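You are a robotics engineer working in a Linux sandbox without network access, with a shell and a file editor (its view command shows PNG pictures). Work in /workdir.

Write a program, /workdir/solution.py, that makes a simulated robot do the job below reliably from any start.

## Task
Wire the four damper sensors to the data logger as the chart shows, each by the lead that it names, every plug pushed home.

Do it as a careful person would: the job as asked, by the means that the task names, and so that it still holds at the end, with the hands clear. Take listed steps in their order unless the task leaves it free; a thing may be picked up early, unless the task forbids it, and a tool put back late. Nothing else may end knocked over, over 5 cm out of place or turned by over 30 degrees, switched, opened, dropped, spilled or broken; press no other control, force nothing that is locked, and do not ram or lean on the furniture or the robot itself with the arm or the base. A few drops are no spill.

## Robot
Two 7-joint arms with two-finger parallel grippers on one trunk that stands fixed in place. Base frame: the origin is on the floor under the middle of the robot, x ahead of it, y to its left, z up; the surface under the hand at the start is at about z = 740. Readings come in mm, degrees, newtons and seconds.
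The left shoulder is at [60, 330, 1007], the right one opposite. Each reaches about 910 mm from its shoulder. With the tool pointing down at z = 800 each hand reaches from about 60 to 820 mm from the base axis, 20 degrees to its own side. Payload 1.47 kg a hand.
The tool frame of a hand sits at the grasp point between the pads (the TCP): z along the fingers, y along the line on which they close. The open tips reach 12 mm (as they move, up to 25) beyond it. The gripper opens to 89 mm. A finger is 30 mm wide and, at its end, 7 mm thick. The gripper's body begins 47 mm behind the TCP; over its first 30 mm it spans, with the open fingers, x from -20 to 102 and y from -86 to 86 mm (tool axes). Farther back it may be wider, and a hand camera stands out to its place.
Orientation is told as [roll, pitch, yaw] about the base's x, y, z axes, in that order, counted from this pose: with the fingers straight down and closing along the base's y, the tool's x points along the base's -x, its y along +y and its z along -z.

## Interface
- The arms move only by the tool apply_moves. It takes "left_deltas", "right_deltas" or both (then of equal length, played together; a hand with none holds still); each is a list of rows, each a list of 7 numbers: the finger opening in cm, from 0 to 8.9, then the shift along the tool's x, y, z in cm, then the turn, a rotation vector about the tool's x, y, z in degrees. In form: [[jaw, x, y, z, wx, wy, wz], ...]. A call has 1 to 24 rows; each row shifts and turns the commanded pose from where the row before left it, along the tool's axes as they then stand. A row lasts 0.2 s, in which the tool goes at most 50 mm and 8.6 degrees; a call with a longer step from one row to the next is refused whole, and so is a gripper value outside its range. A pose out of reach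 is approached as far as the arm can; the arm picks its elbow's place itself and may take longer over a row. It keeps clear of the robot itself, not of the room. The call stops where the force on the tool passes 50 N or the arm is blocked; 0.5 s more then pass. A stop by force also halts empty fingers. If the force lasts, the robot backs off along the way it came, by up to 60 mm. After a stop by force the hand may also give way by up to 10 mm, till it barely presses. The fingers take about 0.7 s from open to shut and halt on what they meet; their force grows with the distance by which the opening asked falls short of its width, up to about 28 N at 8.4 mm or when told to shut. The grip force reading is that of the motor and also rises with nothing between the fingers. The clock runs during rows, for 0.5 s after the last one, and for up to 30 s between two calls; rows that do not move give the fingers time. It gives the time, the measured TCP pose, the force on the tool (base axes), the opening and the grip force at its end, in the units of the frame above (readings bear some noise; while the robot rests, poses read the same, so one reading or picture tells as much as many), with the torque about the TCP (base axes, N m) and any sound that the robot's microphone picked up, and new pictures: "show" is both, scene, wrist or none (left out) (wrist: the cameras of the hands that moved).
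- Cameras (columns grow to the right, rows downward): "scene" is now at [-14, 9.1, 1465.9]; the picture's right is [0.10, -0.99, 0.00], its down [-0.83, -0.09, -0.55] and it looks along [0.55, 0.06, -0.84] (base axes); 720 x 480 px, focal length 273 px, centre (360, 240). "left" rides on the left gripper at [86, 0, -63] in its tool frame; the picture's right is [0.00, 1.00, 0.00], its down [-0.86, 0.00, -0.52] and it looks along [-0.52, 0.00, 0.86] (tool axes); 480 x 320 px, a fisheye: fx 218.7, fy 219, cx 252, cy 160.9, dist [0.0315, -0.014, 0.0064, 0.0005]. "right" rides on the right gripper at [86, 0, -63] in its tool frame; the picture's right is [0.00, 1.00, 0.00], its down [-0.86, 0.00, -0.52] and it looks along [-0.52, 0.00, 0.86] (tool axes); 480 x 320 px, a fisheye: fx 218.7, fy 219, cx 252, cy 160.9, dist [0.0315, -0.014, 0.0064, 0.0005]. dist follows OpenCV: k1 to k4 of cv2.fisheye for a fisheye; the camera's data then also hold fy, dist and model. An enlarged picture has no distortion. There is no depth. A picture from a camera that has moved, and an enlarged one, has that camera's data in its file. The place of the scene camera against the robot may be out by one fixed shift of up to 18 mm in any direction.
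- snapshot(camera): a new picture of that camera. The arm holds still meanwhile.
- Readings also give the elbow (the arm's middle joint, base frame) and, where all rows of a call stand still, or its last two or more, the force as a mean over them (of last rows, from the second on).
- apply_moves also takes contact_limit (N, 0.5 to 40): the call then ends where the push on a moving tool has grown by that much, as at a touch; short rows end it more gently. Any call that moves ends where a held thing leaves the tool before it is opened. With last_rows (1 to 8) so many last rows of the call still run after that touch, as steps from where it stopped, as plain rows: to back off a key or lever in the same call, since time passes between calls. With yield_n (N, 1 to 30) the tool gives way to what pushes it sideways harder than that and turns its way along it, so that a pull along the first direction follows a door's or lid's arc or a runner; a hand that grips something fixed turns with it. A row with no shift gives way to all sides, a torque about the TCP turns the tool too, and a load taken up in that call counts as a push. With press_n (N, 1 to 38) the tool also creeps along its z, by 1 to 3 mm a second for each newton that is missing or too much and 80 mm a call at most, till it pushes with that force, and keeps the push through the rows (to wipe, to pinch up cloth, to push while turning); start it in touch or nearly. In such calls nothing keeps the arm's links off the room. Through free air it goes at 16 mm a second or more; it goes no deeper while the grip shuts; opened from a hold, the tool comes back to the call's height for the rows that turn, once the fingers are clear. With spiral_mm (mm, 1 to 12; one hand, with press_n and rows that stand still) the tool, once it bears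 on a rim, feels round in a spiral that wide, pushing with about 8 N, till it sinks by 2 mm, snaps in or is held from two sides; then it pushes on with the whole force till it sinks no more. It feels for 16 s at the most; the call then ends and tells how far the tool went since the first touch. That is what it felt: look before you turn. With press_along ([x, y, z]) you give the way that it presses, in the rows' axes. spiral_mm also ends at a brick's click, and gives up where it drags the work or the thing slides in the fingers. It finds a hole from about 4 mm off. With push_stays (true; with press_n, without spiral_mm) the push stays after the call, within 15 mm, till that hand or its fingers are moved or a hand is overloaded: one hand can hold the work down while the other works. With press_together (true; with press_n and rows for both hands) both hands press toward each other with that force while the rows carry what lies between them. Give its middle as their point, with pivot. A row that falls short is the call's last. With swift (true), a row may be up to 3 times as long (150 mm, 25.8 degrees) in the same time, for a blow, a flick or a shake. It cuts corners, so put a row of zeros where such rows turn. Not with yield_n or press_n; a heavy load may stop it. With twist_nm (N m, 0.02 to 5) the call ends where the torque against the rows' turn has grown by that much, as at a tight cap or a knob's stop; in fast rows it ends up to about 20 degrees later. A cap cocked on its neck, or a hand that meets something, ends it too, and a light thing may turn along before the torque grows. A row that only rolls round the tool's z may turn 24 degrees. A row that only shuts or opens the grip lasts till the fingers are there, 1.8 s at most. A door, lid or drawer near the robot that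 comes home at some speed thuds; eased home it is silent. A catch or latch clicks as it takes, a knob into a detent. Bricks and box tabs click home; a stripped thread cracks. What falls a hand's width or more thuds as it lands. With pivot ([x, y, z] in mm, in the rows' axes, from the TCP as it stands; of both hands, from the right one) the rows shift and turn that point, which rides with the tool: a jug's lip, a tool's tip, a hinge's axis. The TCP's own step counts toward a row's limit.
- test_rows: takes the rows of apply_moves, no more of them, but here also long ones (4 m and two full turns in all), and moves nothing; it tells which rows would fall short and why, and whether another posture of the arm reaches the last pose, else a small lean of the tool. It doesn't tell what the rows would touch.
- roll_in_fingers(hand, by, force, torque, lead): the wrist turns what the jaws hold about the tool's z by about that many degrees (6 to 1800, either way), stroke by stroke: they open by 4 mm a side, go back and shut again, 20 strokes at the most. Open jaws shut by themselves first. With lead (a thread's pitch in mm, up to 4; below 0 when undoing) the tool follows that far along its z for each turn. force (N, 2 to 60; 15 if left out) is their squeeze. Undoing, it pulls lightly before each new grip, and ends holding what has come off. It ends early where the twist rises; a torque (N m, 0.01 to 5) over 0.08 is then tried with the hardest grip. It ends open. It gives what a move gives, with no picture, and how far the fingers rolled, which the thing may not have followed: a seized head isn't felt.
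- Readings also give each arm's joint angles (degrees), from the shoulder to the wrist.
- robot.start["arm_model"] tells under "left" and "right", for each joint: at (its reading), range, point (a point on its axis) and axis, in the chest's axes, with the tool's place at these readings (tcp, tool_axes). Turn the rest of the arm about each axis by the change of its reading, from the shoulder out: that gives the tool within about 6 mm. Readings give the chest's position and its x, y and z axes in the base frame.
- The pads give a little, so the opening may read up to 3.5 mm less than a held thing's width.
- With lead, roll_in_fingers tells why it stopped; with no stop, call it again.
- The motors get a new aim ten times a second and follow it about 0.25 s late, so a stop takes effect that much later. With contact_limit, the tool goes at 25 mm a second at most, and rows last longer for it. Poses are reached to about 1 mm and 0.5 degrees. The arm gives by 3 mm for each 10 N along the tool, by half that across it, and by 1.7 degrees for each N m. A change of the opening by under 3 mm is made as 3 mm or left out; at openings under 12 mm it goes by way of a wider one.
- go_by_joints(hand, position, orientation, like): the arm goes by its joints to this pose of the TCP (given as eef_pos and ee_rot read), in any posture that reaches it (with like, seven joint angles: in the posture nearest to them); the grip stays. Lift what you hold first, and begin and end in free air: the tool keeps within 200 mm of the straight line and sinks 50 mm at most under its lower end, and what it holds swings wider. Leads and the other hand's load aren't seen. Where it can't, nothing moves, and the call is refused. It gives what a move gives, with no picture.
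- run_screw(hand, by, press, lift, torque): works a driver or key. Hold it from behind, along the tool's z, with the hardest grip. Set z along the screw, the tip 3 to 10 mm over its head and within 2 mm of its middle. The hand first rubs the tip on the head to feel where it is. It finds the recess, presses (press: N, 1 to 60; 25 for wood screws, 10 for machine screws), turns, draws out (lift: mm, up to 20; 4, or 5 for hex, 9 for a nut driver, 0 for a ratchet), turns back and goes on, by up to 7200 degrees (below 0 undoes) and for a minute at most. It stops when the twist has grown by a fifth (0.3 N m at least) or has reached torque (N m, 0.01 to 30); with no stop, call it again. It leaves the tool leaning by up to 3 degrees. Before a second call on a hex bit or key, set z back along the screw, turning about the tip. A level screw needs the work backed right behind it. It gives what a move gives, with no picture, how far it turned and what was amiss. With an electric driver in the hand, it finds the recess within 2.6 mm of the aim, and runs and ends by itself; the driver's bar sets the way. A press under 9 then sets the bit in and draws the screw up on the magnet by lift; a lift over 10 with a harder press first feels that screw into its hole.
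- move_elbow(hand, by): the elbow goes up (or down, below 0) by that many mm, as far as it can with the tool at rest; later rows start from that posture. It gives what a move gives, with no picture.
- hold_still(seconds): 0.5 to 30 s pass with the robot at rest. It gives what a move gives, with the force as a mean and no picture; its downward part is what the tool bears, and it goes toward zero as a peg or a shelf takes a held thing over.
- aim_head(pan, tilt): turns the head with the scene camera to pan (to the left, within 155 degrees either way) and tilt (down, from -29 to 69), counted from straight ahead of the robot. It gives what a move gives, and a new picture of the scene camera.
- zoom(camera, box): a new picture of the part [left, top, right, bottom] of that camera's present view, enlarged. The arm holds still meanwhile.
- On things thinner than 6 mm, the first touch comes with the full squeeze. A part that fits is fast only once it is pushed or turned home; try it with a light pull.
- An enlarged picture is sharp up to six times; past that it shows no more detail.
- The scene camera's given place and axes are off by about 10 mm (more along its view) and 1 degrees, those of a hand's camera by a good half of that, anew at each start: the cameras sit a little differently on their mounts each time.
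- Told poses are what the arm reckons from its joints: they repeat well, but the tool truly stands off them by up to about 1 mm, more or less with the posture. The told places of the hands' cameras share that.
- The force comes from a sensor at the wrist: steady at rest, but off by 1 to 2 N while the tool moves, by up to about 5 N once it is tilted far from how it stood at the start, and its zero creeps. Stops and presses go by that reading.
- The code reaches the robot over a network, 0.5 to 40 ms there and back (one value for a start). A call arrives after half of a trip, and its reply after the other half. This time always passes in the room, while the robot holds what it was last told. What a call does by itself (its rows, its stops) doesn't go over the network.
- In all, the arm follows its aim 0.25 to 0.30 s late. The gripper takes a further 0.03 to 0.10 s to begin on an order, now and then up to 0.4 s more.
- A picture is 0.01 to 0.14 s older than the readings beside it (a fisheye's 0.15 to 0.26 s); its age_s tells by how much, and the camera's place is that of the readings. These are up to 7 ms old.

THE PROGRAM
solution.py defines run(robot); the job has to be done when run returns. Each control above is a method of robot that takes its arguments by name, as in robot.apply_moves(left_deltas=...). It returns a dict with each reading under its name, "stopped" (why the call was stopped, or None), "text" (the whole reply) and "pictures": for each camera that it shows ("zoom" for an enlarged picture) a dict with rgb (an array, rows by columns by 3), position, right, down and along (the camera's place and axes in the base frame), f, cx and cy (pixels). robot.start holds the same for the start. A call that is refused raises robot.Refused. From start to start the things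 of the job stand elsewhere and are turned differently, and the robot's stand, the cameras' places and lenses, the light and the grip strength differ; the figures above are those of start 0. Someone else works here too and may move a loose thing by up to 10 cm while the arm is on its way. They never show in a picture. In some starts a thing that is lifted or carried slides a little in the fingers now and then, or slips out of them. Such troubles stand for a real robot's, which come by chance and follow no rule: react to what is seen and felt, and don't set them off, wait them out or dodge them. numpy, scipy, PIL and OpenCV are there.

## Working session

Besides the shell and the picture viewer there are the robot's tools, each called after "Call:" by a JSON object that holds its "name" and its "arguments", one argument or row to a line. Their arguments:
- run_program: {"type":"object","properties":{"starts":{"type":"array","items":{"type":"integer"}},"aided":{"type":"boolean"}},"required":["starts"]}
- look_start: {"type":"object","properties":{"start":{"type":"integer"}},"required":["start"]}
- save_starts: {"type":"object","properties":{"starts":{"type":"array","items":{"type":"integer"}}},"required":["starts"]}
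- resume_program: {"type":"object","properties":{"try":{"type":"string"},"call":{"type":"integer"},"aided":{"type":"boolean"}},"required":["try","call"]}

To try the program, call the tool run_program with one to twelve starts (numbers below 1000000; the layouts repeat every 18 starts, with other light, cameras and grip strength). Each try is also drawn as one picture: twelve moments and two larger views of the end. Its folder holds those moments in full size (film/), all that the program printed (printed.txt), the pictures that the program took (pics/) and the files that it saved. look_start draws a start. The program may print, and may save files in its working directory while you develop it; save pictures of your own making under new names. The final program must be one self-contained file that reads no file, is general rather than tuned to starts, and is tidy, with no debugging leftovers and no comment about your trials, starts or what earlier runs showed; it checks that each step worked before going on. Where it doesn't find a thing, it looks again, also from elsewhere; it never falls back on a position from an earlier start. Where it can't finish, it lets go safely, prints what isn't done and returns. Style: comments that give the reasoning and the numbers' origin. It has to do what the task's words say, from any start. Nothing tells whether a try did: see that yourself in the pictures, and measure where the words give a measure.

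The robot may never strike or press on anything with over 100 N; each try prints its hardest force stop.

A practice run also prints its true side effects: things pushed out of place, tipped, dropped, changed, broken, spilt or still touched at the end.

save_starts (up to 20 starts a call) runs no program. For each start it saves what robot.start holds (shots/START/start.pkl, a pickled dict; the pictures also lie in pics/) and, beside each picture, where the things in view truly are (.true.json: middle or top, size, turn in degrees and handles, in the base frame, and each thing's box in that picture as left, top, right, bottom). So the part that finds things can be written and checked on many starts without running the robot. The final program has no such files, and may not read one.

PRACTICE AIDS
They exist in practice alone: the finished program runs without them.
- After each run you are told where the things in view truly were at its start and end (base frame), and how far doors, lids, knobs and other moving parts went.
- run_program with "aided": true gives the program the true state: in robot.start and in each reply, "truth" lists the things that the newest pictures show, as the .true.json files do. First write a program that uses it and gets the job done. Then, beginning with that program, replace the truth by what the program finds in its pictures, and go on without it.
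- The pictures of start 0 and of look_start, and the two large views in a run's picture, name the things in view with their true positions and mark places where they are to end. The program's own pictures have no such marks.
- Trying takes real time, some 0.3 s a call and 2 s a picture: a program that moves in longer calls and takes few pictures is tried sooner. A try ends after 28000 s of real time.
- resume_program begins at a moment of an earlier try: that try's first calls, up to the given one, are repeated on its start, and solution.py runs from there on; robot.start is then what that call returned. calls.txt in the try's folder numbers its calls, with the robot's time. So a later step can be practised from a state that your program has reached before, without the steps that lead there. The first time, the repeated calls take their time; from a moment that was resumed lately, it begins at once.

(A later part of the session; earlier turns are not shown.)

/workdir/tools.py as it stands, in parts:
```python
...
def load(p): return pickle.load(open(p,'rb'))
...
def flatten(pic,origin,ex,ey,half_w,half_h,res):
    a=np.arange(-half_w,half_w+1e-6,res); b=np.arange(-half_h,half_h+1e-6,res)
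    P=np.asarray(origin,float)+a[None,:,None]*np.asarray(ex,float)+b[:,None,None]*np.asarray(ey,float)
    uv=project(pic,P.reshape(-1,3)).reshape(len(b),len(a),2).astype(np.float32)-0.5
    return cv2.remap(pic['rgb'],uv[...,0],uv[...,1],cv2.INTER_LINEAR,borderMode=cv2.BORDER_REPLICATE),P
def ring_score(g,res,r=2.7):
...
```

```bash
cd /workdir; cat > t1.py <<'EOF'
from tools import *
np.set_printoptions(precision=1,suppress=True,linewidth=170)
from scipy import ndimage as ni
ims=[]
for s in range(18):
    p=load(f'sv/{s}/002_over.pkl')[0]
    im,P=flatten(p,[550,0,800],[0,-1,0],[-1,0,0],400,200,2)
    hsv=cv2.cvtColor(cv2.GaussianBlur(im,(0,0),1).astype(np.float32)/255,cv2.COLOR_RGB2HSV)
    m=((abs(hsv[...,0]-222)<20)&(hsv[...,1]>.4)).astype(np.uint8)
    m=cv2.morphologyEx(m,cv2.MORPH_OPEN,np.ones((5,5)))
    n,l,st,c=cv2.connectedComponentsWithStats(m); k=1+st[1:,4].argmax()
    Q=P[l==k]; (cx,cy),(w,h),a=cv2.minAreaRect(Q[:,:2].astype(np.float32))
    tiles=[load(f'sv/{s}/00{i}_rig.pkl')[0] for i in (3,4,5)]
    X=cx-20; pts=[]
    for t,y in zip(tiles,(330,0,-330)):
        f,PP=flatten(t,[X,y,785],[0,-1,0],[0,0,-1],190,22,.4)
        sc=ring_score(f.mean(2),.4,3.1)
        mx=(sc==ni.maximum_filter(sc,25))&(sc>.1)
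        for i,j in zip(*np.nonzero(mx)):
            d=PP[i,j]-t['position']; q=t['position']+d*(785-t['position'][2])/d[2]
            pts.append((q[0],q[1],sc[i,j]))
    pts=np.array(pts); pts=pts[np.argsort(-pts[:,1])]
    print(s,'rect',np.array([cx,cy,w,h,a]),'hsv',np.median(hsv[l==k],0)*[1,100,100],np.percentile(hsv[l==k][:,1:],98,axis=0)*100)
    print('    ',' '.join('(%.0f %.0f %.2f)'%(q[0]-cx,q[1]-cy,q[2]) for q in pts))
EOF
python3 t1.py
```

```text
0 rect [523.  34. 268. 130.  90.] hsv [218.6  51.5  32.5] [68.9 54.9]
     (-28 319 0.89) (-6 252 0.24) (-6 237 0.47) (-27 221 0.86) (-8 219 0.14) (-8 211 0.19) (-26 88 0.73) (-26 27 0.88) (-25 -33 0.68) (-6 -46 0.55) (-25 -93 0.83) (-28 -181 0.10) (-23 -227 0.91) (-23 -324 0.78)
1 rect [592.  -27.9 276.5 138.4  89.2] hsv [220.5  51.8  33.7] [59.7 56.1]
     (-23 332 0.82) (-2 259 0.20) (-24 231 0.80) (-26 93 0.73) (-27 31 1.02) (-28 -31 0.78) (-7 -46 0.55) (-29 -92 0.73) (-31 -227 0.73) (-7 -244 0.19) (-7 -259 0.46) (-32 -325 0.62)
2 rect [541.1  -0.2 132.9 276.8   1.2] hsv [221.8  53.   36.5] [58.5 45.5]
     (-35 325 0.24) (-13 322 0.13) (-14 256 0.23) (-12 243 0.47) (-33 227 0.72) (-14 225 0.18) (-11 217 0.15) (-30 92 0.65) (-29 31 0.85) (-6 20 0.26) (-28 -31 0.83) (-8 -45 0.37) (-27 -93 0.69) (-24 -230 0.87) (-22 -331 0.81)
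3 rect [550. -48. 280. 132.  90.] hsv [219.3  57.3  36.9] [65.2 54.5]
     (-28 328 0.91) (-6 257 0.16) (-6 242 0.28) (-8 237 0.13) (-28 229 0.69) (-28 229 0.67) (-28 94 0.68) (-28 32 0.68) (-28 -29 0.62) (-8 -45 0.28) (-28 -90 0.17) (-28 -91 0.61) (-28 -226 0.63) (-8 -241 0.18) (-6 -258 0.28) (-28 -325 0.62)
4 rect [616.   51.1 274.2 138.8  89.4] hsv [220.   52.1  37.6] [60.2 60. ]
     (-24 321 0.88) (-2 253 0.24) (-24 223 0.83) (-25 89 1.07) (-25 89 0.38) (-25 29 0.94) (-26 -32 0.93) (-4 -44 0.75) (-26 -92 0.99) (-27 -225 0.95) (-27 -225 0.95) (-2 -253 0.30) (-28 -322 0.86) (-6 -325 0.17)
5 rect [579.  -55.7 276.8 138.   88.3] hsv [221.7  53.3  25.9] [58.6 50.6]
     (-28 330 0.74) (-6 257 0.31) (-6 238 0.21) (-6 238 0.24) (-27 230 0.82) (-27 230 0.80) (-6 225 0.14) (-6 225 0.13) (-6 216 0.16) (-6 216 0.16) (-26 93 0.70) (-25 31 0.73) (-25 -32 0.81) (-3 -48 0.22) (-24 -94 0.77) (-24 -94 0.81) (-23 -232 0.82) (-22 -333 0.78)
6 rect [537.  73. 270. 126.  90.] hsv [220.   50.5  28.2] [54.7 50.6]
     (-27 320 0.72) (-32 264 0.13) (-8 253 0.18) (-5 239 0.30) (-27 222 0.74) (-32 171 0.11) (-27 87 0.70) (-27 87 0.69) (-27 26 0.58) (-27 -35 0.50) (-8 -46 0.31) (-27 -95 0.69) (-6 -223 0.11) (-6 -223 0.10) (-27 -229 0.69) (-27 -229 0.70) (-6 -256 0.35) (-6 -256 0.35) (-27 -327 0.63) (-9 -328 0.10) (-6 -338 0.15)
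7 rect [533.  10. 276. 130.  90.] hsv [220.7  51.3  25.9] [60.5 47.8]
     (-29 326 0.58) (-9 256 0.17) (-7 242 0.12) (-28 227 0.61) (-28 91 0.45) (-27 30 0.46) (-27 -32 0.42) (-7 -46 0.19) (-27 -93 0.49) (-26 -230 0.62) (-7 -243 0.13) (-25 -329 0.55) (-7 -333 0.11)
8 rect [544.  11. 278. 132.  90.] hsv [220.   53.2  23.9] [61.8 44.7]
     (-33 330 0.65) (-12 259 0.32) (-9 246 0.20) (-31 230 0.72) (-12 227 0.10) (-8 220 0.14) (-29 92 1.28) (-28 30 0.78) (-27 -32 0.90) (-7 -46 0.59) (-26 -94 0.79) (-24 -232 0.77) (-22 -333 1.29)
9 rect [613. -95. 286. 142.  90.] hsv [220.   52.6  23.5] [57.9 46.3]
     (-28 333 0.91) (-6 258 0.23) (-6 258 0.21) (-5 239 0.14) (-28 232 0.79) (-6 216 0.17) (-28 93 0.68) (-29 30 0.81) (-29 -34 0.65) (-6 -52 0.35) (-6 -52 0.35) (-29 -97 0.56) (-29 -236 0.62) (-4 -272 0.24) (-29 -337 0.98) (-7 -345 0.15)
10 rect [502.8  89.2 290.5 132.7  89.2] hsv [220.4  53.9  39.2] [62.3 52.2]
     (-26 337 0.76) (-9 268 0.25) (-8 249 0.21) (-27 235 0.86) (-29 94 0.83) (-29 94 0.97) (-30 31 0.88) (-8 23 0.14) (-31 -33 0.88) (-13 -44 0.47) (-32 -96 1.16) (-34 -236 0.32) (-34 -237 0.30) (-13 -248 0.17) (-13 -248 0.16) (-14 -264 0.54) (-14 -264 0.51) (-17 -339 0.13)
11 rect [470.  65. 282. 124.  90.] hsv [221.5  53.5  42.7] [59.7 58. ]
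     (-30 330 0.58) (-10 263 0.12) (-11 248 0.12) (-30 230 0.62) (-30 92 0.49) (-30 92 0.47) (-29 30 0.52) (-29 -32 0.56) (-8 -44 0.30) (-29 -94 0.63) (-10 -225 0.12) (-29 -231 0.65) (-29 -231 0.71) (-11 -243 0.13) (-9 -259 0.23) (-28 -331 0.66)
12 rect [612.4  24.2 300.5 152.1  88.9] hsv [221.3  54.5  36.5] [61.9 60.4]
     (-26 350 0.75) (-4 275 0.13) (-28 243 0.66) (-30 98 0.59) (-31 32 0.65) (-32 -33 0.58) (-5 -48 0.34) (-33 -99 0.64) (-36 -243 0.63) (-13 -258 0.12) (-11 -275 0.35) (-37 -349 0.13) (-15 -352 0.11)
13 rect [492.  -5. 282. 128.  90.] hsv [220.3  53.7  38.4] [60. 58.]
     (-30 331 0.62) (-10 261 0.18) (-10 246 0.25) (-30 231 0.66) (-12 228 0.10) (-29 94 0.53) (-29 32 0.53) (-8 20 0.12) (-29 -30 0.51) (-11 -45 0.28) (-29 -92 0.53) (-29 -229 0.65) (-8 -260 0.24) (-28 -330 0.60)
14 rect [595.   12.1 272.4 136.6  89.3] hsv [221.1  51.4  32.9] [56.5 57.6]
     (-24 325 0.85) (-25 226 0.80) (-4 223 0.10) (-26 90 0.55) (-27 29 0.70) (-28 -32 0.71) (-6 -46 0.27) (-28 -93 0.77) (-30 -228 0.75) (-5 -243 0.11) (-6 -258 0.34) (-31 -327 0.69) (-10 -330 0.11) (-7 -341 0.13) (-6 -352 0.11)
15 rect [475. -37. 282. 126.  90.] hsv [221.1  56.8  39.2] [63.6 53.3]
     (-27 334 0.74) (-10 241 0.11) (-28 233 0.67) (-11 231 0.13) (-29 94 0.63) (-30 32 0.59) (-30 -30 0.61) (-10 -46 0.25) (-31 -91 0.53) (-32 -228 0.71) (-14 -260 0.24) (-34 -326 0.19)
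16 rect [ 481.8 -106.   281.1  125.6   87.7] hsv [220.5  51.9  31.8] [55.7 60.8]
     (-21 330 0.91) (-23 229 0.85) (-26 91 0.73) (-27 29 0.79) (-29 -33 0.29) (-28 -33 0.81) (-8 -53 0.62) (-8 -53 0.57) (-30 -95 0.81) (-33 -232 0.41) (-14 -267 0.50) (-18 -340 0.14)
17 rect [660. -72. 284. 148.  90.] hsv [220.   55.6  24.3] [60.  49.4]
     (-31 335 0.66) (-2 262 0.25) (-6 261 0.21) (-2 247 0.41) (-2 247 0.25) (-30 234 0.67) (-30 234 0.68) (-6 229 0.11) (-5 220 0.17) (-28 95 0.67) (-27 32 0.88) (-27 -31 0.68) (-2 -48 0.34) (-26 -94 0.59) (-26 -94 0.64) (-24 -235 0.63) (-23 -339 0.60)
```

```bash
cd /workdir; ls; cat lib0.py; echo ------; cat tools.py; echo ------; cat t1.py
```

```text
ba1.py
lib0.py
pics
runs
shots
solution.py
start0
sv
t1.py
tools.py
v
import numpy as np, cv2, pickle
from scipy.spatial.transform import Rotation as Rot
R0=np.diag([-1.,1.,-1.])
def rot(rpy): return Rot.from_euler('xyz',rpy,degrees=True).as_matrix()@R0
def rpy(R): return Rot.from_matrix(R@R0).as_euler('xyz',degrees=True)
class Bot:
    def __init__(s,robot):
        s.r=robot; s.last=robot.start; s.jaw={'left':8.9,'right':8.9}; s.n=0; s.log=[]
    def pose(s,h): return np.array(s.last[h+'_eef_pos'],float), rot(s.last[h+'_ee_rot'])
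    def call(s,name,**k):
        o=getattr(s.r,name)(**k)
        if 'left_eef_pos' in o: s.last=o
        if o.get('stopped'): print('STOP',name,o['stopped'])
        return o
    def rows(s,h,p,R,step=40,turn=8,n=None,start=None):
        p0,Ra=start or s.pose(h)
        rv=Rot.from_matrix(Ra.T@R).as_rotvec()
        n=n or max(1,int(np.ceil(max(np.linalg.norm(p-p0)/step,np.degrees(np.linalg.norm(rv))/turn))))
        out=[];Rc=Ra
        for i in range(n):
            out.append([s.jaw[h]]+list(Rc.T@(p-p0)/n/10)+list(np.degrees(rv)/n))
            Rc=Rc@Rot.from_rotvec(rv/n).as_matrix()
        return [[float(x) for x in r] for r in out]
    def go(s,h,p,R,step=40,turn=8,**k):
        rows=s.rows(h,np.array(p,float),R,step,turn)
        for i in range(0,len(rows),24):
            o=s.call('apply_moves',**{h+'_deltas':rows[i:i+24]},**k)
            if o.get('stopped'): break
        q,Q=s.pose(h)
        print(h,'want',np.round(p,1),np.round(rpy(R),1),'got',q,s.last[h+'_ee_rot'],'J',s.last[h+'_joint angles'],'F',s.last[h+'_contact_force'],'t',s.last['time_s'])
        return o
    def grip(s,h,w,n=1):
        s.jaw[h]=w
        o=s.call('apply_moves',**{h+'_deltas':[[w,0,0,0,0,0,0]]*n})
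        print(h,'grip',w,o[h+'_gripper_width'],o[h+'_finger_force'])
        return o
    def save(s,pic,name,extra=None):
        s.n+=1
        cv2.imwrite(f'{s.n:03d}_{name}.png',pic['rgb'][...,::-1])
        pickle.dump((pic,{k:v for k,v in s.last.items() if k!='pictures'},extra),open(f'{s.n:03d}_{name}.pkl','wb'))
    def snap(s,c,name=None):
        o=s.call('snapshot',camera=c); p=o['pictures'][c]; s.save(p,name or c,o.get('truth')); return p
    def zoom(s,c,box,name=None):
        o=s.call('zoom',camera=c,box=[int(b) for b in box]); p=o['pictures']['zoom']; s.save(p,name or c+'z',o.get('truth')); return p
def project(pic,P):
    d=np.atleast_2d(np.array(P,float))-pic['position']
    x,y,z=d@pic['right'],d@pic['down'],d@pic['along']
    if pic.get('model')=='fisheye':
        r=np.hypot(x,y)+1e-9; t=np.arctan2(r,z); k=pic['dist']
        td=t*(1+k[0]*t**2+k[1]*t**4+k[2]*t**6+k[3]*t**8)
        return np.c_[pic['cx']+pic['f']*td*x/r,pic['cy']+pic['fy']*td*y/r]
    return np.c_[pic['cx']+pic['f']*x/z,pic['cy']+pic.get('fy',pic['f'])*y/z]
import time
def zoom_mm(b,c,pic,P,half,name=None):
    u,v=project(pic,P)[0]
    d=np.linalg.norm(np.array(P)-pic['position'])
    hw=half*pic['f']/d
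    return b.zoom(c,[u-hw,v-hw,u+hw,v+hw],name)
def tr(o,name):
    for t in o.get('truth') or []:
        if t['name']==name: print('   T',t['centre'],t['yaw'],t['tilt'])
def step(b,h,d,n=1,still=2,**k):
    p,R=b.pose(h)
    rows=[[b.jaw[h]]+[float(x) for x in R.T@np.array(d,float)/10/n]+[0,0,0]]*n+[[b.jaw[h],0,0,0,0,0,0]]*still
    o=b.call('apply_moves',**{h+'_deltas':rows},**k)
    print('step',d,o[h+'_eef_pos'],o[h+'_ee_rot'],'F',o[h+'_contact_force'],'T',o[h+'_ft_torque'],'w',o[h+'_gripper_width'],o[h+'_finger_force'],o['time_s'],[l for l in o['text'].split('\n') if ':' not in l or 'sound' in l or 'heard' in l])
    return o
------
import numpy as np, cv2, pickle, glob, json
from lib0 import *
def load(p): return pickle.load(open(p,'rb'))
def ray(pic,uv):
    uv=np.atleast_2d(np.array(uv,float))
    x=(uv[:,0]-pic['cx'])/pic['f']; y=(uv[:,1]-pic['cy'])/pic.get('fy',pic['f'])
    d=x[:,None]*pic['right']+y[:,None]*pic['down']+pic['along']
    return d/np.linalg.norm(d,axis=1)[:,None]
def hit(pic,uv,ax,val):
    d=ray(pic,uv); t=(val-pic['position'][ax])/d[:,ax]
    return pic['position']+d*t[:,None]
def flatten(pic,origin,ex,ey,half_w,half_h,res):
    a=np.arange(-half_w,half_w+1e-6,res); b=np.arange(-half_h,half_h+1e-6,res)
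    P=np.asarray(origin,float)+a[None,:,None]*np.asarray(ex,float)+b[:,None,None]*np.asarray(ey,float)
    uv=project(pic,P.reshape(-1,3)).reshape(len(b),len(a),2).astype(np.float32)-0.5
    return cv2.remap(pic['rgb'],uv[...,0],uv[...,1],cv2.INTER_LINEAR,borderMode=cv2.BORDER_REPLICATE),P
def ring_score(g,res,r=2.7):
    g=np.log(cv2.GaussianBlur(g.astype(np.float32),(0,0),0.2/res)+8)
    ang=np.linspace(0,2*np.pi,16,endpoint=False); D=[]
    def sh(rr,a):
        M=np.float32([[1,0,rr*np.cos(a)/res],[0,1,rr*np.sin(a)/res]])
        return cv2.warpAffine(g,M,g.shape[::-1],flags=cv2.INTER_LINEAR|cv2.WARP_INVERSE_MAP,borderMode=cv2.BORDER_REPLICATE)
    for a in ang: D.append(sh(r+.35,a)-sh(r-.7,a))
    D=np.array(D)
    return D.mean(0)-D.std(0)
------
from tools import *
np.set_printoptions(precision=1,suppress=True,linewidth=170)
from scipy import ndimage as ni
ims=[]
for s in range(18):
    p=load(f'sv/{s}/002_over.pkl')[0]
    im,P=flatten(p,[550,0,800],[0,-1,0],[-1,0,0],400,200,2)
    hsv=cv2.cvtColor(cv2.GaussianBlur(im,(0,0),1).astype(np.float32)/255,cv2.COLOR_RGB2HSV)
    m=((abs(hsv[...,0]-222)<20)&(hsv[...,1]>.4)).astype(np.uint8)
    m=cv2.morphologyEx(m,cv2.MORPH_OPEN,np.ones((5,5)))
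    n,l,st,c=cv2.connectedComponentsWithStats(m); k=1+st[1:,4].argmax()
    Q=P[l==k]; (cx,cy),(w,h),a=cv2.minAreaRect(Q[:,:2].astype(np.float32))
    tiles=[load(f'sv/{s}/00{i}_rig.pkl')[0] for i in (3,4,5)]
    X=cx-20; pts=[]
    for t,y in zip(tiles,(330,0,-330)):
        f,PP=flatten(t,[X,y,785],[0,-1,0],[0,0,-1],190,22,.4)
        sc=ring_score(f.mean(2),.4,3.1)
        mx=(sc==ni.maximum_filter(sc,25))&(sc>.1)
        for i,j in zip(*np.nonzero(mx)):
            d=PP[i,j]-t['position']; q=t['position']+d*(785-t['position'][2])/d[2]
            pts.append((q[0],q[1],sc[i,j]))
    pts=np.array(pts); pts=pts[np.argsort(-pts[:,1])]
    print(s,'rect',np.array([cx,cy,w,h,a]),'hsv',np.median(hsv[l==k],0)*[1,100,100],np.percentile(hsv[l==k][:,1:],98,axis=0)*100)
    print('    ',' '.join('(%.0f %.0f %.2f)'%(q[0]-cx,q[1]-cy,q[2]) for q in pts))
```

```bash
cd /workdir; cat solution.py | tail -60; ls sv/0 runs runs/004_start1 runs/007_start1 runs/008_start1 runs/009_start1 runs/010_start1 shots/0 shots/0/pics
```

```text
        return [[float(x) for x in r] for r in out]
    def go(s,h,p,R,step=40,turn=8,**k):
        rows=s.rows(h,np.array(p,float),R,step,turn)
        for i in range(0,len(rows),24):
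            o=s.call('apply_moves',**{h+'_deltas':rows[i:i+24]},**k)
            if o.get('stopped'): break
        q,Q=s.pose(h)
        print(h,'want',np.round(p,1),np.round(rpy(R),1),'got',q,s.last[h+'_ee_rot'],'J',s.last[h+'_joint angles'],'F',s.last[h+'_contact_force'],'t',s.last['time_s'])
        return o
    def grip(s,h,w,n=1):
        s.jaw[h]=w
        o=s.call('apply_moves',**{h+'_deltas':[[w,0,0,0,0,0,0]]*n})
        print(h,'grip',w,o[h+'_gripper_width'],o[h+'_finger_force'])
        return o
    def save(s,pic,name,extra=None):
        s.n+=1
        cv2.imwrite(f'{s.n:03d}_{name}.png',pic['rgb'][...,::-1])
        pickle.dump((pic,{k:v for k,v in s.last.items() if k!='pictures'},extra),open(f'{s.n:03d}_{name}.pkl','wb'))
    def snap(s,c,name=None):
        o=s.call('snapshot',camera=c); p=o['pictures'][c]; s.save(p,name or c,o.get('truth')); return p
    def zoom(s,c,box,name=None):
        o=s.call('zoom',camera=c,box=[int(b) for b in box]); p=o['pictures']['zoom']; s.save(p,name or c+'z',o.get('truth')); return p
def project(pic,P):
    d=np.atleast_2d(np.array(P,float))-pic['position']
    x,y,z=d@pic['right'],d@pic['down'],d@pic['along']
    if pic.get('model')=='fisheye':
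        r=np.hypot(x,y)+1e-9; t=np.arctan2(r,z); k=pic['dist']
        td=t*(1+k[0]*t**2+k[1]*t**4+k[2]*t**6+k[3]*t**8)
        return np.c_[pic['cx']+pic['f']*td*x/r,pic['cy']+pic['fy']*td*y/r]
    return np.c_[pic['cx']+pic['f']*x/z,pic['cy']+pic.get('fy',pic['f'])*y/z]
import time
def zoom_mm(b,c,pic,P,half,name=None):
    u,v=project(pic,P)[0]
    d=np.linalg.norm(np.array(P)-pic['position'])
    hw=half*pic['f']/d
    return b.zoom(c,[u-hw,v-hw,u+hw,v+hw],name)
def tr(o,name):
    for t in o.get('truth') or []:
        if t['name']==name: print('   T',t['centre'],t['yaw'],t['tilt'])
def step(b,h,d,n=1,still=2,**k):
    p,R=b.pose(h)
    rows=[[b.jaw[h]]+[float(x) for x in R.T@np.array(d,float)/10/n]+[0,0,0]]*n+[[b.jaw[h],0,0,0,0,0,0]]*still
    o=b.call('apply_moves',**{h+'_deltas':rows},**k)
    print('step',d,o[h+'_eef_pos'],o[h+'_ee_rot'],'F',o[h+'_contact_force'],'T',o[h+'_ft_torque'],'w',o[h+'_gripper_width'],o[h+'_finger_force'],o['time_s'],[l for l in o['text'].split('\n') if ':' not in l or 'sound' in l or 'heard' in l])
    return o
def run(robot):
    b=Bot(robot); t0=time.time()
    b.jaw['left']=0.0
    b.go('left',[520,146,850],rot([0,0,0]))
    b.go('left',[520,146,786],rot([0,0,0]),step=20)
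    o=b.go('left',[520,146,775],rot([0,0,0]),step=2,contact_limit=2.5)
    step(b,'left',[0,0,0])
    o=b.call('snapshot',camera='left'); tr(o,'green plug')
    for i in range(3):
        o=step(b,'left',[-12,0,0],n=3,still=0,press_n=3)
        o=b.call('snapshot',camera='left'); tr(o,'green plug')
    b.zoom('left',[190,120,310,240],'hand')
    step(b,'left',[0,0,40],still=0)
    o=b.call('snapshot',camera='left'); tr(o,'green plug')
    print('wall',time.time()-t0)
runs:
002_start1
003_start1
004_start1
005_start0
005_start1
005_start10
005_start11
005_start2
005_start3
005_start4
005_start5
005_start6
005_start7
005_start8
005_start9
006_start12
006_start13
006_start14
006_start15
006_start16
006_start17
007_start1
008_start1
009_start1
010_start1
011_start1

runs/004_start1:
001_scene.pkl
001_scene.png
002_grip8.9.pkl
002_grip8.9.png
003_left.pkl
003_left.png
004_scene.pkl
004_scene.png
005_grip4.0.pkl
005_grip4.0.png
006_left.pkl
006_left.png
007_scene.pkl
007_scene.png
008_grip2.8.pkl
008_grip2.8.png
009_left.pkl
009_left.png
010_scene.pkl
010_scene.png
011_grip1.5.pkl
011_grip1.5.png
012_left.pkl
012_left.png
013_scene.pkl
013_scene.png
014_grip0.pkl
014_grip0.png
015_left.pkl
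015_left.png
016_left.pkl
016_left.png
017_plug.pkl
017_plug.png
018_left.pkl
018_left.png
019_plug.pkl
019_plug.png
020_left.pkl
020_left.png
021_plug.pkl
021_plug.png
022_left.pkl
022_left.png
023_plug.pkl
023_plug.png
calls.txt
film
film.png
pics
printed.txt
solution.py

runs/007_start1:
001_left.pkl
001_left.png
002_w.pkl
002_w.png
003_left.pkl
003_left.png
004_w.pkl
004_w.png
005_left.pkl
005_left.png
006_w.pkl
006_w.png
007_left.pkl
007_left.png
008_w.pkl
008_w.png
009_left.pkl
009_left.png
010_w.pkl
010_w.png
011_left.pkl
011_left.png
012_w.pkl
012_w.png
013_left.pkl
013_left.png
014_w.pkl
014_w.png
015_left.pkl
015_left.png
016_w.pkl
016_w.png
017_left.pkl
017_left.png
018_w.pkl
018_w.png
019_left.pkl
019_left.png
020_w.pkl
020_w.png
021_left.pkl
021_left.png
022_hole.pkl
022_hole.png
023_hole.pkl
023_hole.png
024_left.pkl
024_left.png
025_hole.pkl
025_hole.png
026_hole.pkl
026_hole.png
calls.txt
film
film.png
pics
printed.txt
solution.py

runs/008_start1:
001_left.pkl
001_left.png
002_hand.pkl
002_hand.png
003_hand.pkl
003_hand.png
004_hand.pkl
004_hand.png
005_hand.pkl
005_hand.png
006_hand.pkl
006_hand.png
007_scenez.pkl
007_scenez.png
calls.txt
film
film.png
pics
printed.txt
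solution.py

runs/009_start1:
001_hand.pkl
001_hand.png
002_hand.pkl
002_hand.png
003_hand.pkl
003_hand.png
calls.txt
film
film.png
pics
printed.txt
solution.py

runs/010_start1:
001_hand.pkl
001_hand.png
002_hand.pkl
002_hand.png
calls.txt
film
film.png
pics
printed.txt
solution.py

shots/0:
pics
start.pkl

shots/0/pics:
000_left.json
000_left.png
000_left.true.json
000_right.json
000_right.png
000_right.true.json
000_scene.json
000_scene.png
000_scene.true.json

sv/0:
001_base.pkl
001_base.png
002_over.pkl
002_over.png
003_rig.pkl
003_rig.png
004_rig.pkl
004_rig.png
005_rig.pkl
005_rig.png
006_chart.pkl
006_chart.png
calls.txt
film
film.png
pics
printed.txt
solution.py
```

```bash
cd /workdir; cat > m.py <<'E'
import sys,cv2,numpy as np
def montage(files,out,cols=2,w=None):
    ims=[cv2.imread(f) if isinstance(f,str) else f for f in files]
    if w: ims=[cv2.resize(i,(w,int(i.shape[0]*w/i.shape[1])),interpolation=cv2.INTER_AREA) for i in ims]
    H=max(i.shape[0] for i in ims);W=max(i.shape[1] for i in ims)
    rows=(len(ims)+cols-1)//cols
    M=np.zeros((H*rows,W*cols,3),np.uint8)
    for k,i in enumerate(ims): M[k//cols*H:k//cols*H+i.shape[0],k%cols*W:k%cols*W+i.shape[1]]=i
    cv2.imwrite(out,M)
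if __name__=='__main__': montage(sys.argv[4:],sys.argv[1],int(sys.argv[2]),int(sys.argv[3]) or None)
E
python m.py v/a.png 2 0 sv/0/001_base.png sv/0/002_over.png sv/0/003_rig.png sv/0/004_rig.png sv/0/005_rig.png sv/0/006_chart.png; cat sv/0/solution.py | tail -25
```

```text
    d=np.atleast_2d(np.array(P,float))-pic['position']
    x,y,z=d@pic['right'],d@pic['down'],d@pic['along']
    if pic.get('model')=='fisheye':
        r=np.hypot(x,y)+1e-9; t=np.arctan2(r,z); k=pic['dist']
        td=t*(1+k[0]*t**2+k[1]*t**4+k[2]*t**6+k[3]*t**8)
        return np.c_[pic['cx']+pic['f']*td*x/r,pic['cy']+pic['fy']*td*y/r]
    return np.c_[pic['cx']+pic['f']*x/z,pic['cy']+pic.get('fy',pic['f'])*y/z]
def zoom_mm(b,c,pic,P,half,name=None):
    u,v=project(pic,P)[0]
    d=(np.array(P)-pic['position'])@pic['along']
    hw=half*pic['f']/d
    hh=hw if c!='scene' else hw*2/3
    return b.zoom(c,[u-hw,v-hh,u+hw,v+hh],name)
def run(robot):
    b=Bot(robot)
    l=b.rows('left',np.array([250,420,1050]),rot([0,0,45]),n=12)
    r=b.rows('right',np.array([250,-420,1050]),rot([0,0,-45]),n=12)
    b.call('apply_moves',left_deltas=l,right_deltas=r)
    o=b.call('aim_head',pan=0,tilt=50)
    p=o['pictures']['scene']; b.save(p,'base',o.get('truth'))
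    print(p['f'],p['position'])
    zoom_mm(b,'scene',p,[520,0,780],520,'over')
    for y in (330,0,-330):
        zoom_mm(b,'scene',p,[580,y,780],210,'rig')
    zoom_mm(b,'scene',p,[780,0,950],380,'chart')
```

View /workdir/v/a.png

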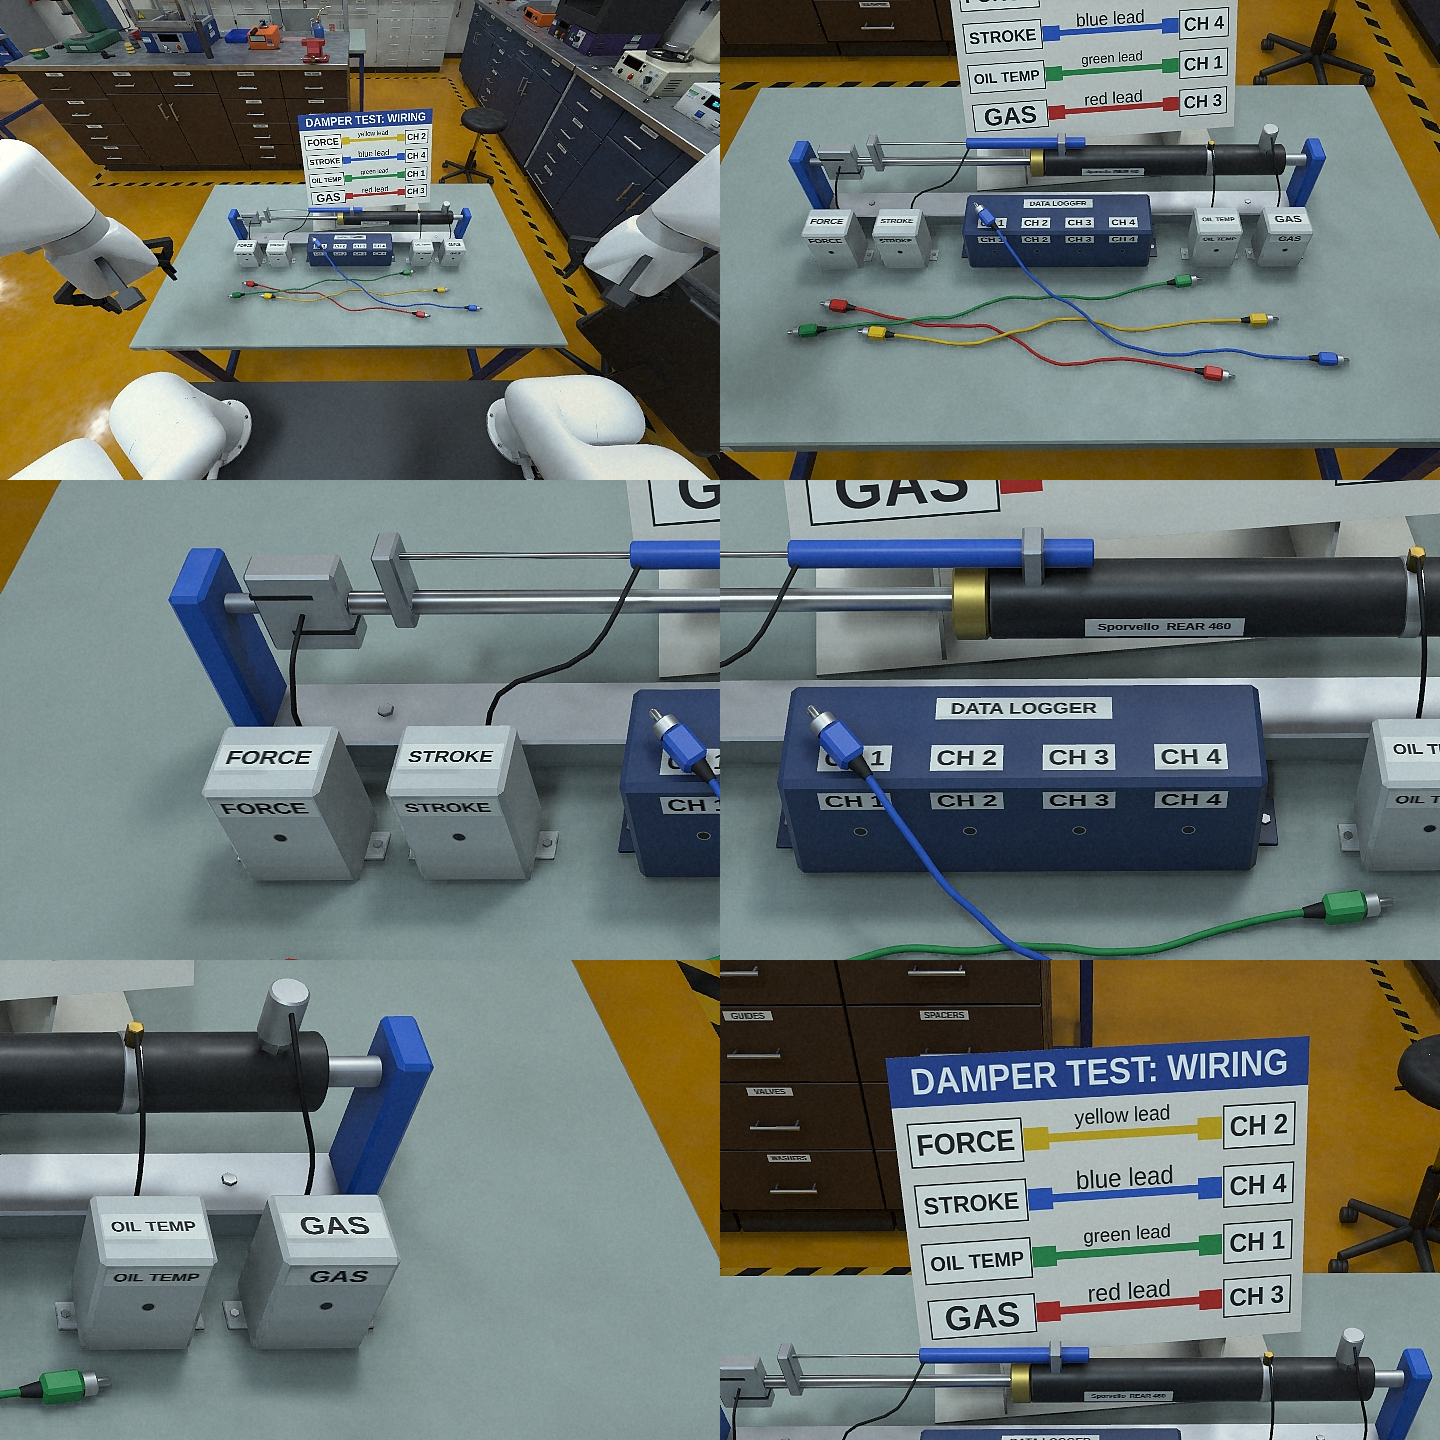

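```bash
cd /workdir; python m.py v/a.png 4 0 runs/004_start1/{016_left,017_plug,019_plug,021_plug,023_plug}.png runs/008_start1/{001_left,002_hand,003_hand,004_hand,005_hand}.png runs/007_start1/{021_left,022_hole}.png; python - <<'E'
import cv2,numpy as np
from m import montage
ims=[cv2.imread(f'sv/{s}/002_over.png')[170:450,20:700] for s in range(18)]
for s,i in enumerate(ims): cv2.putText(i,str(s),(5,270),0,1,(0,0,255),2)
montage(ims,'v/b.png',3,None)
E
```

```text
(no output)
```

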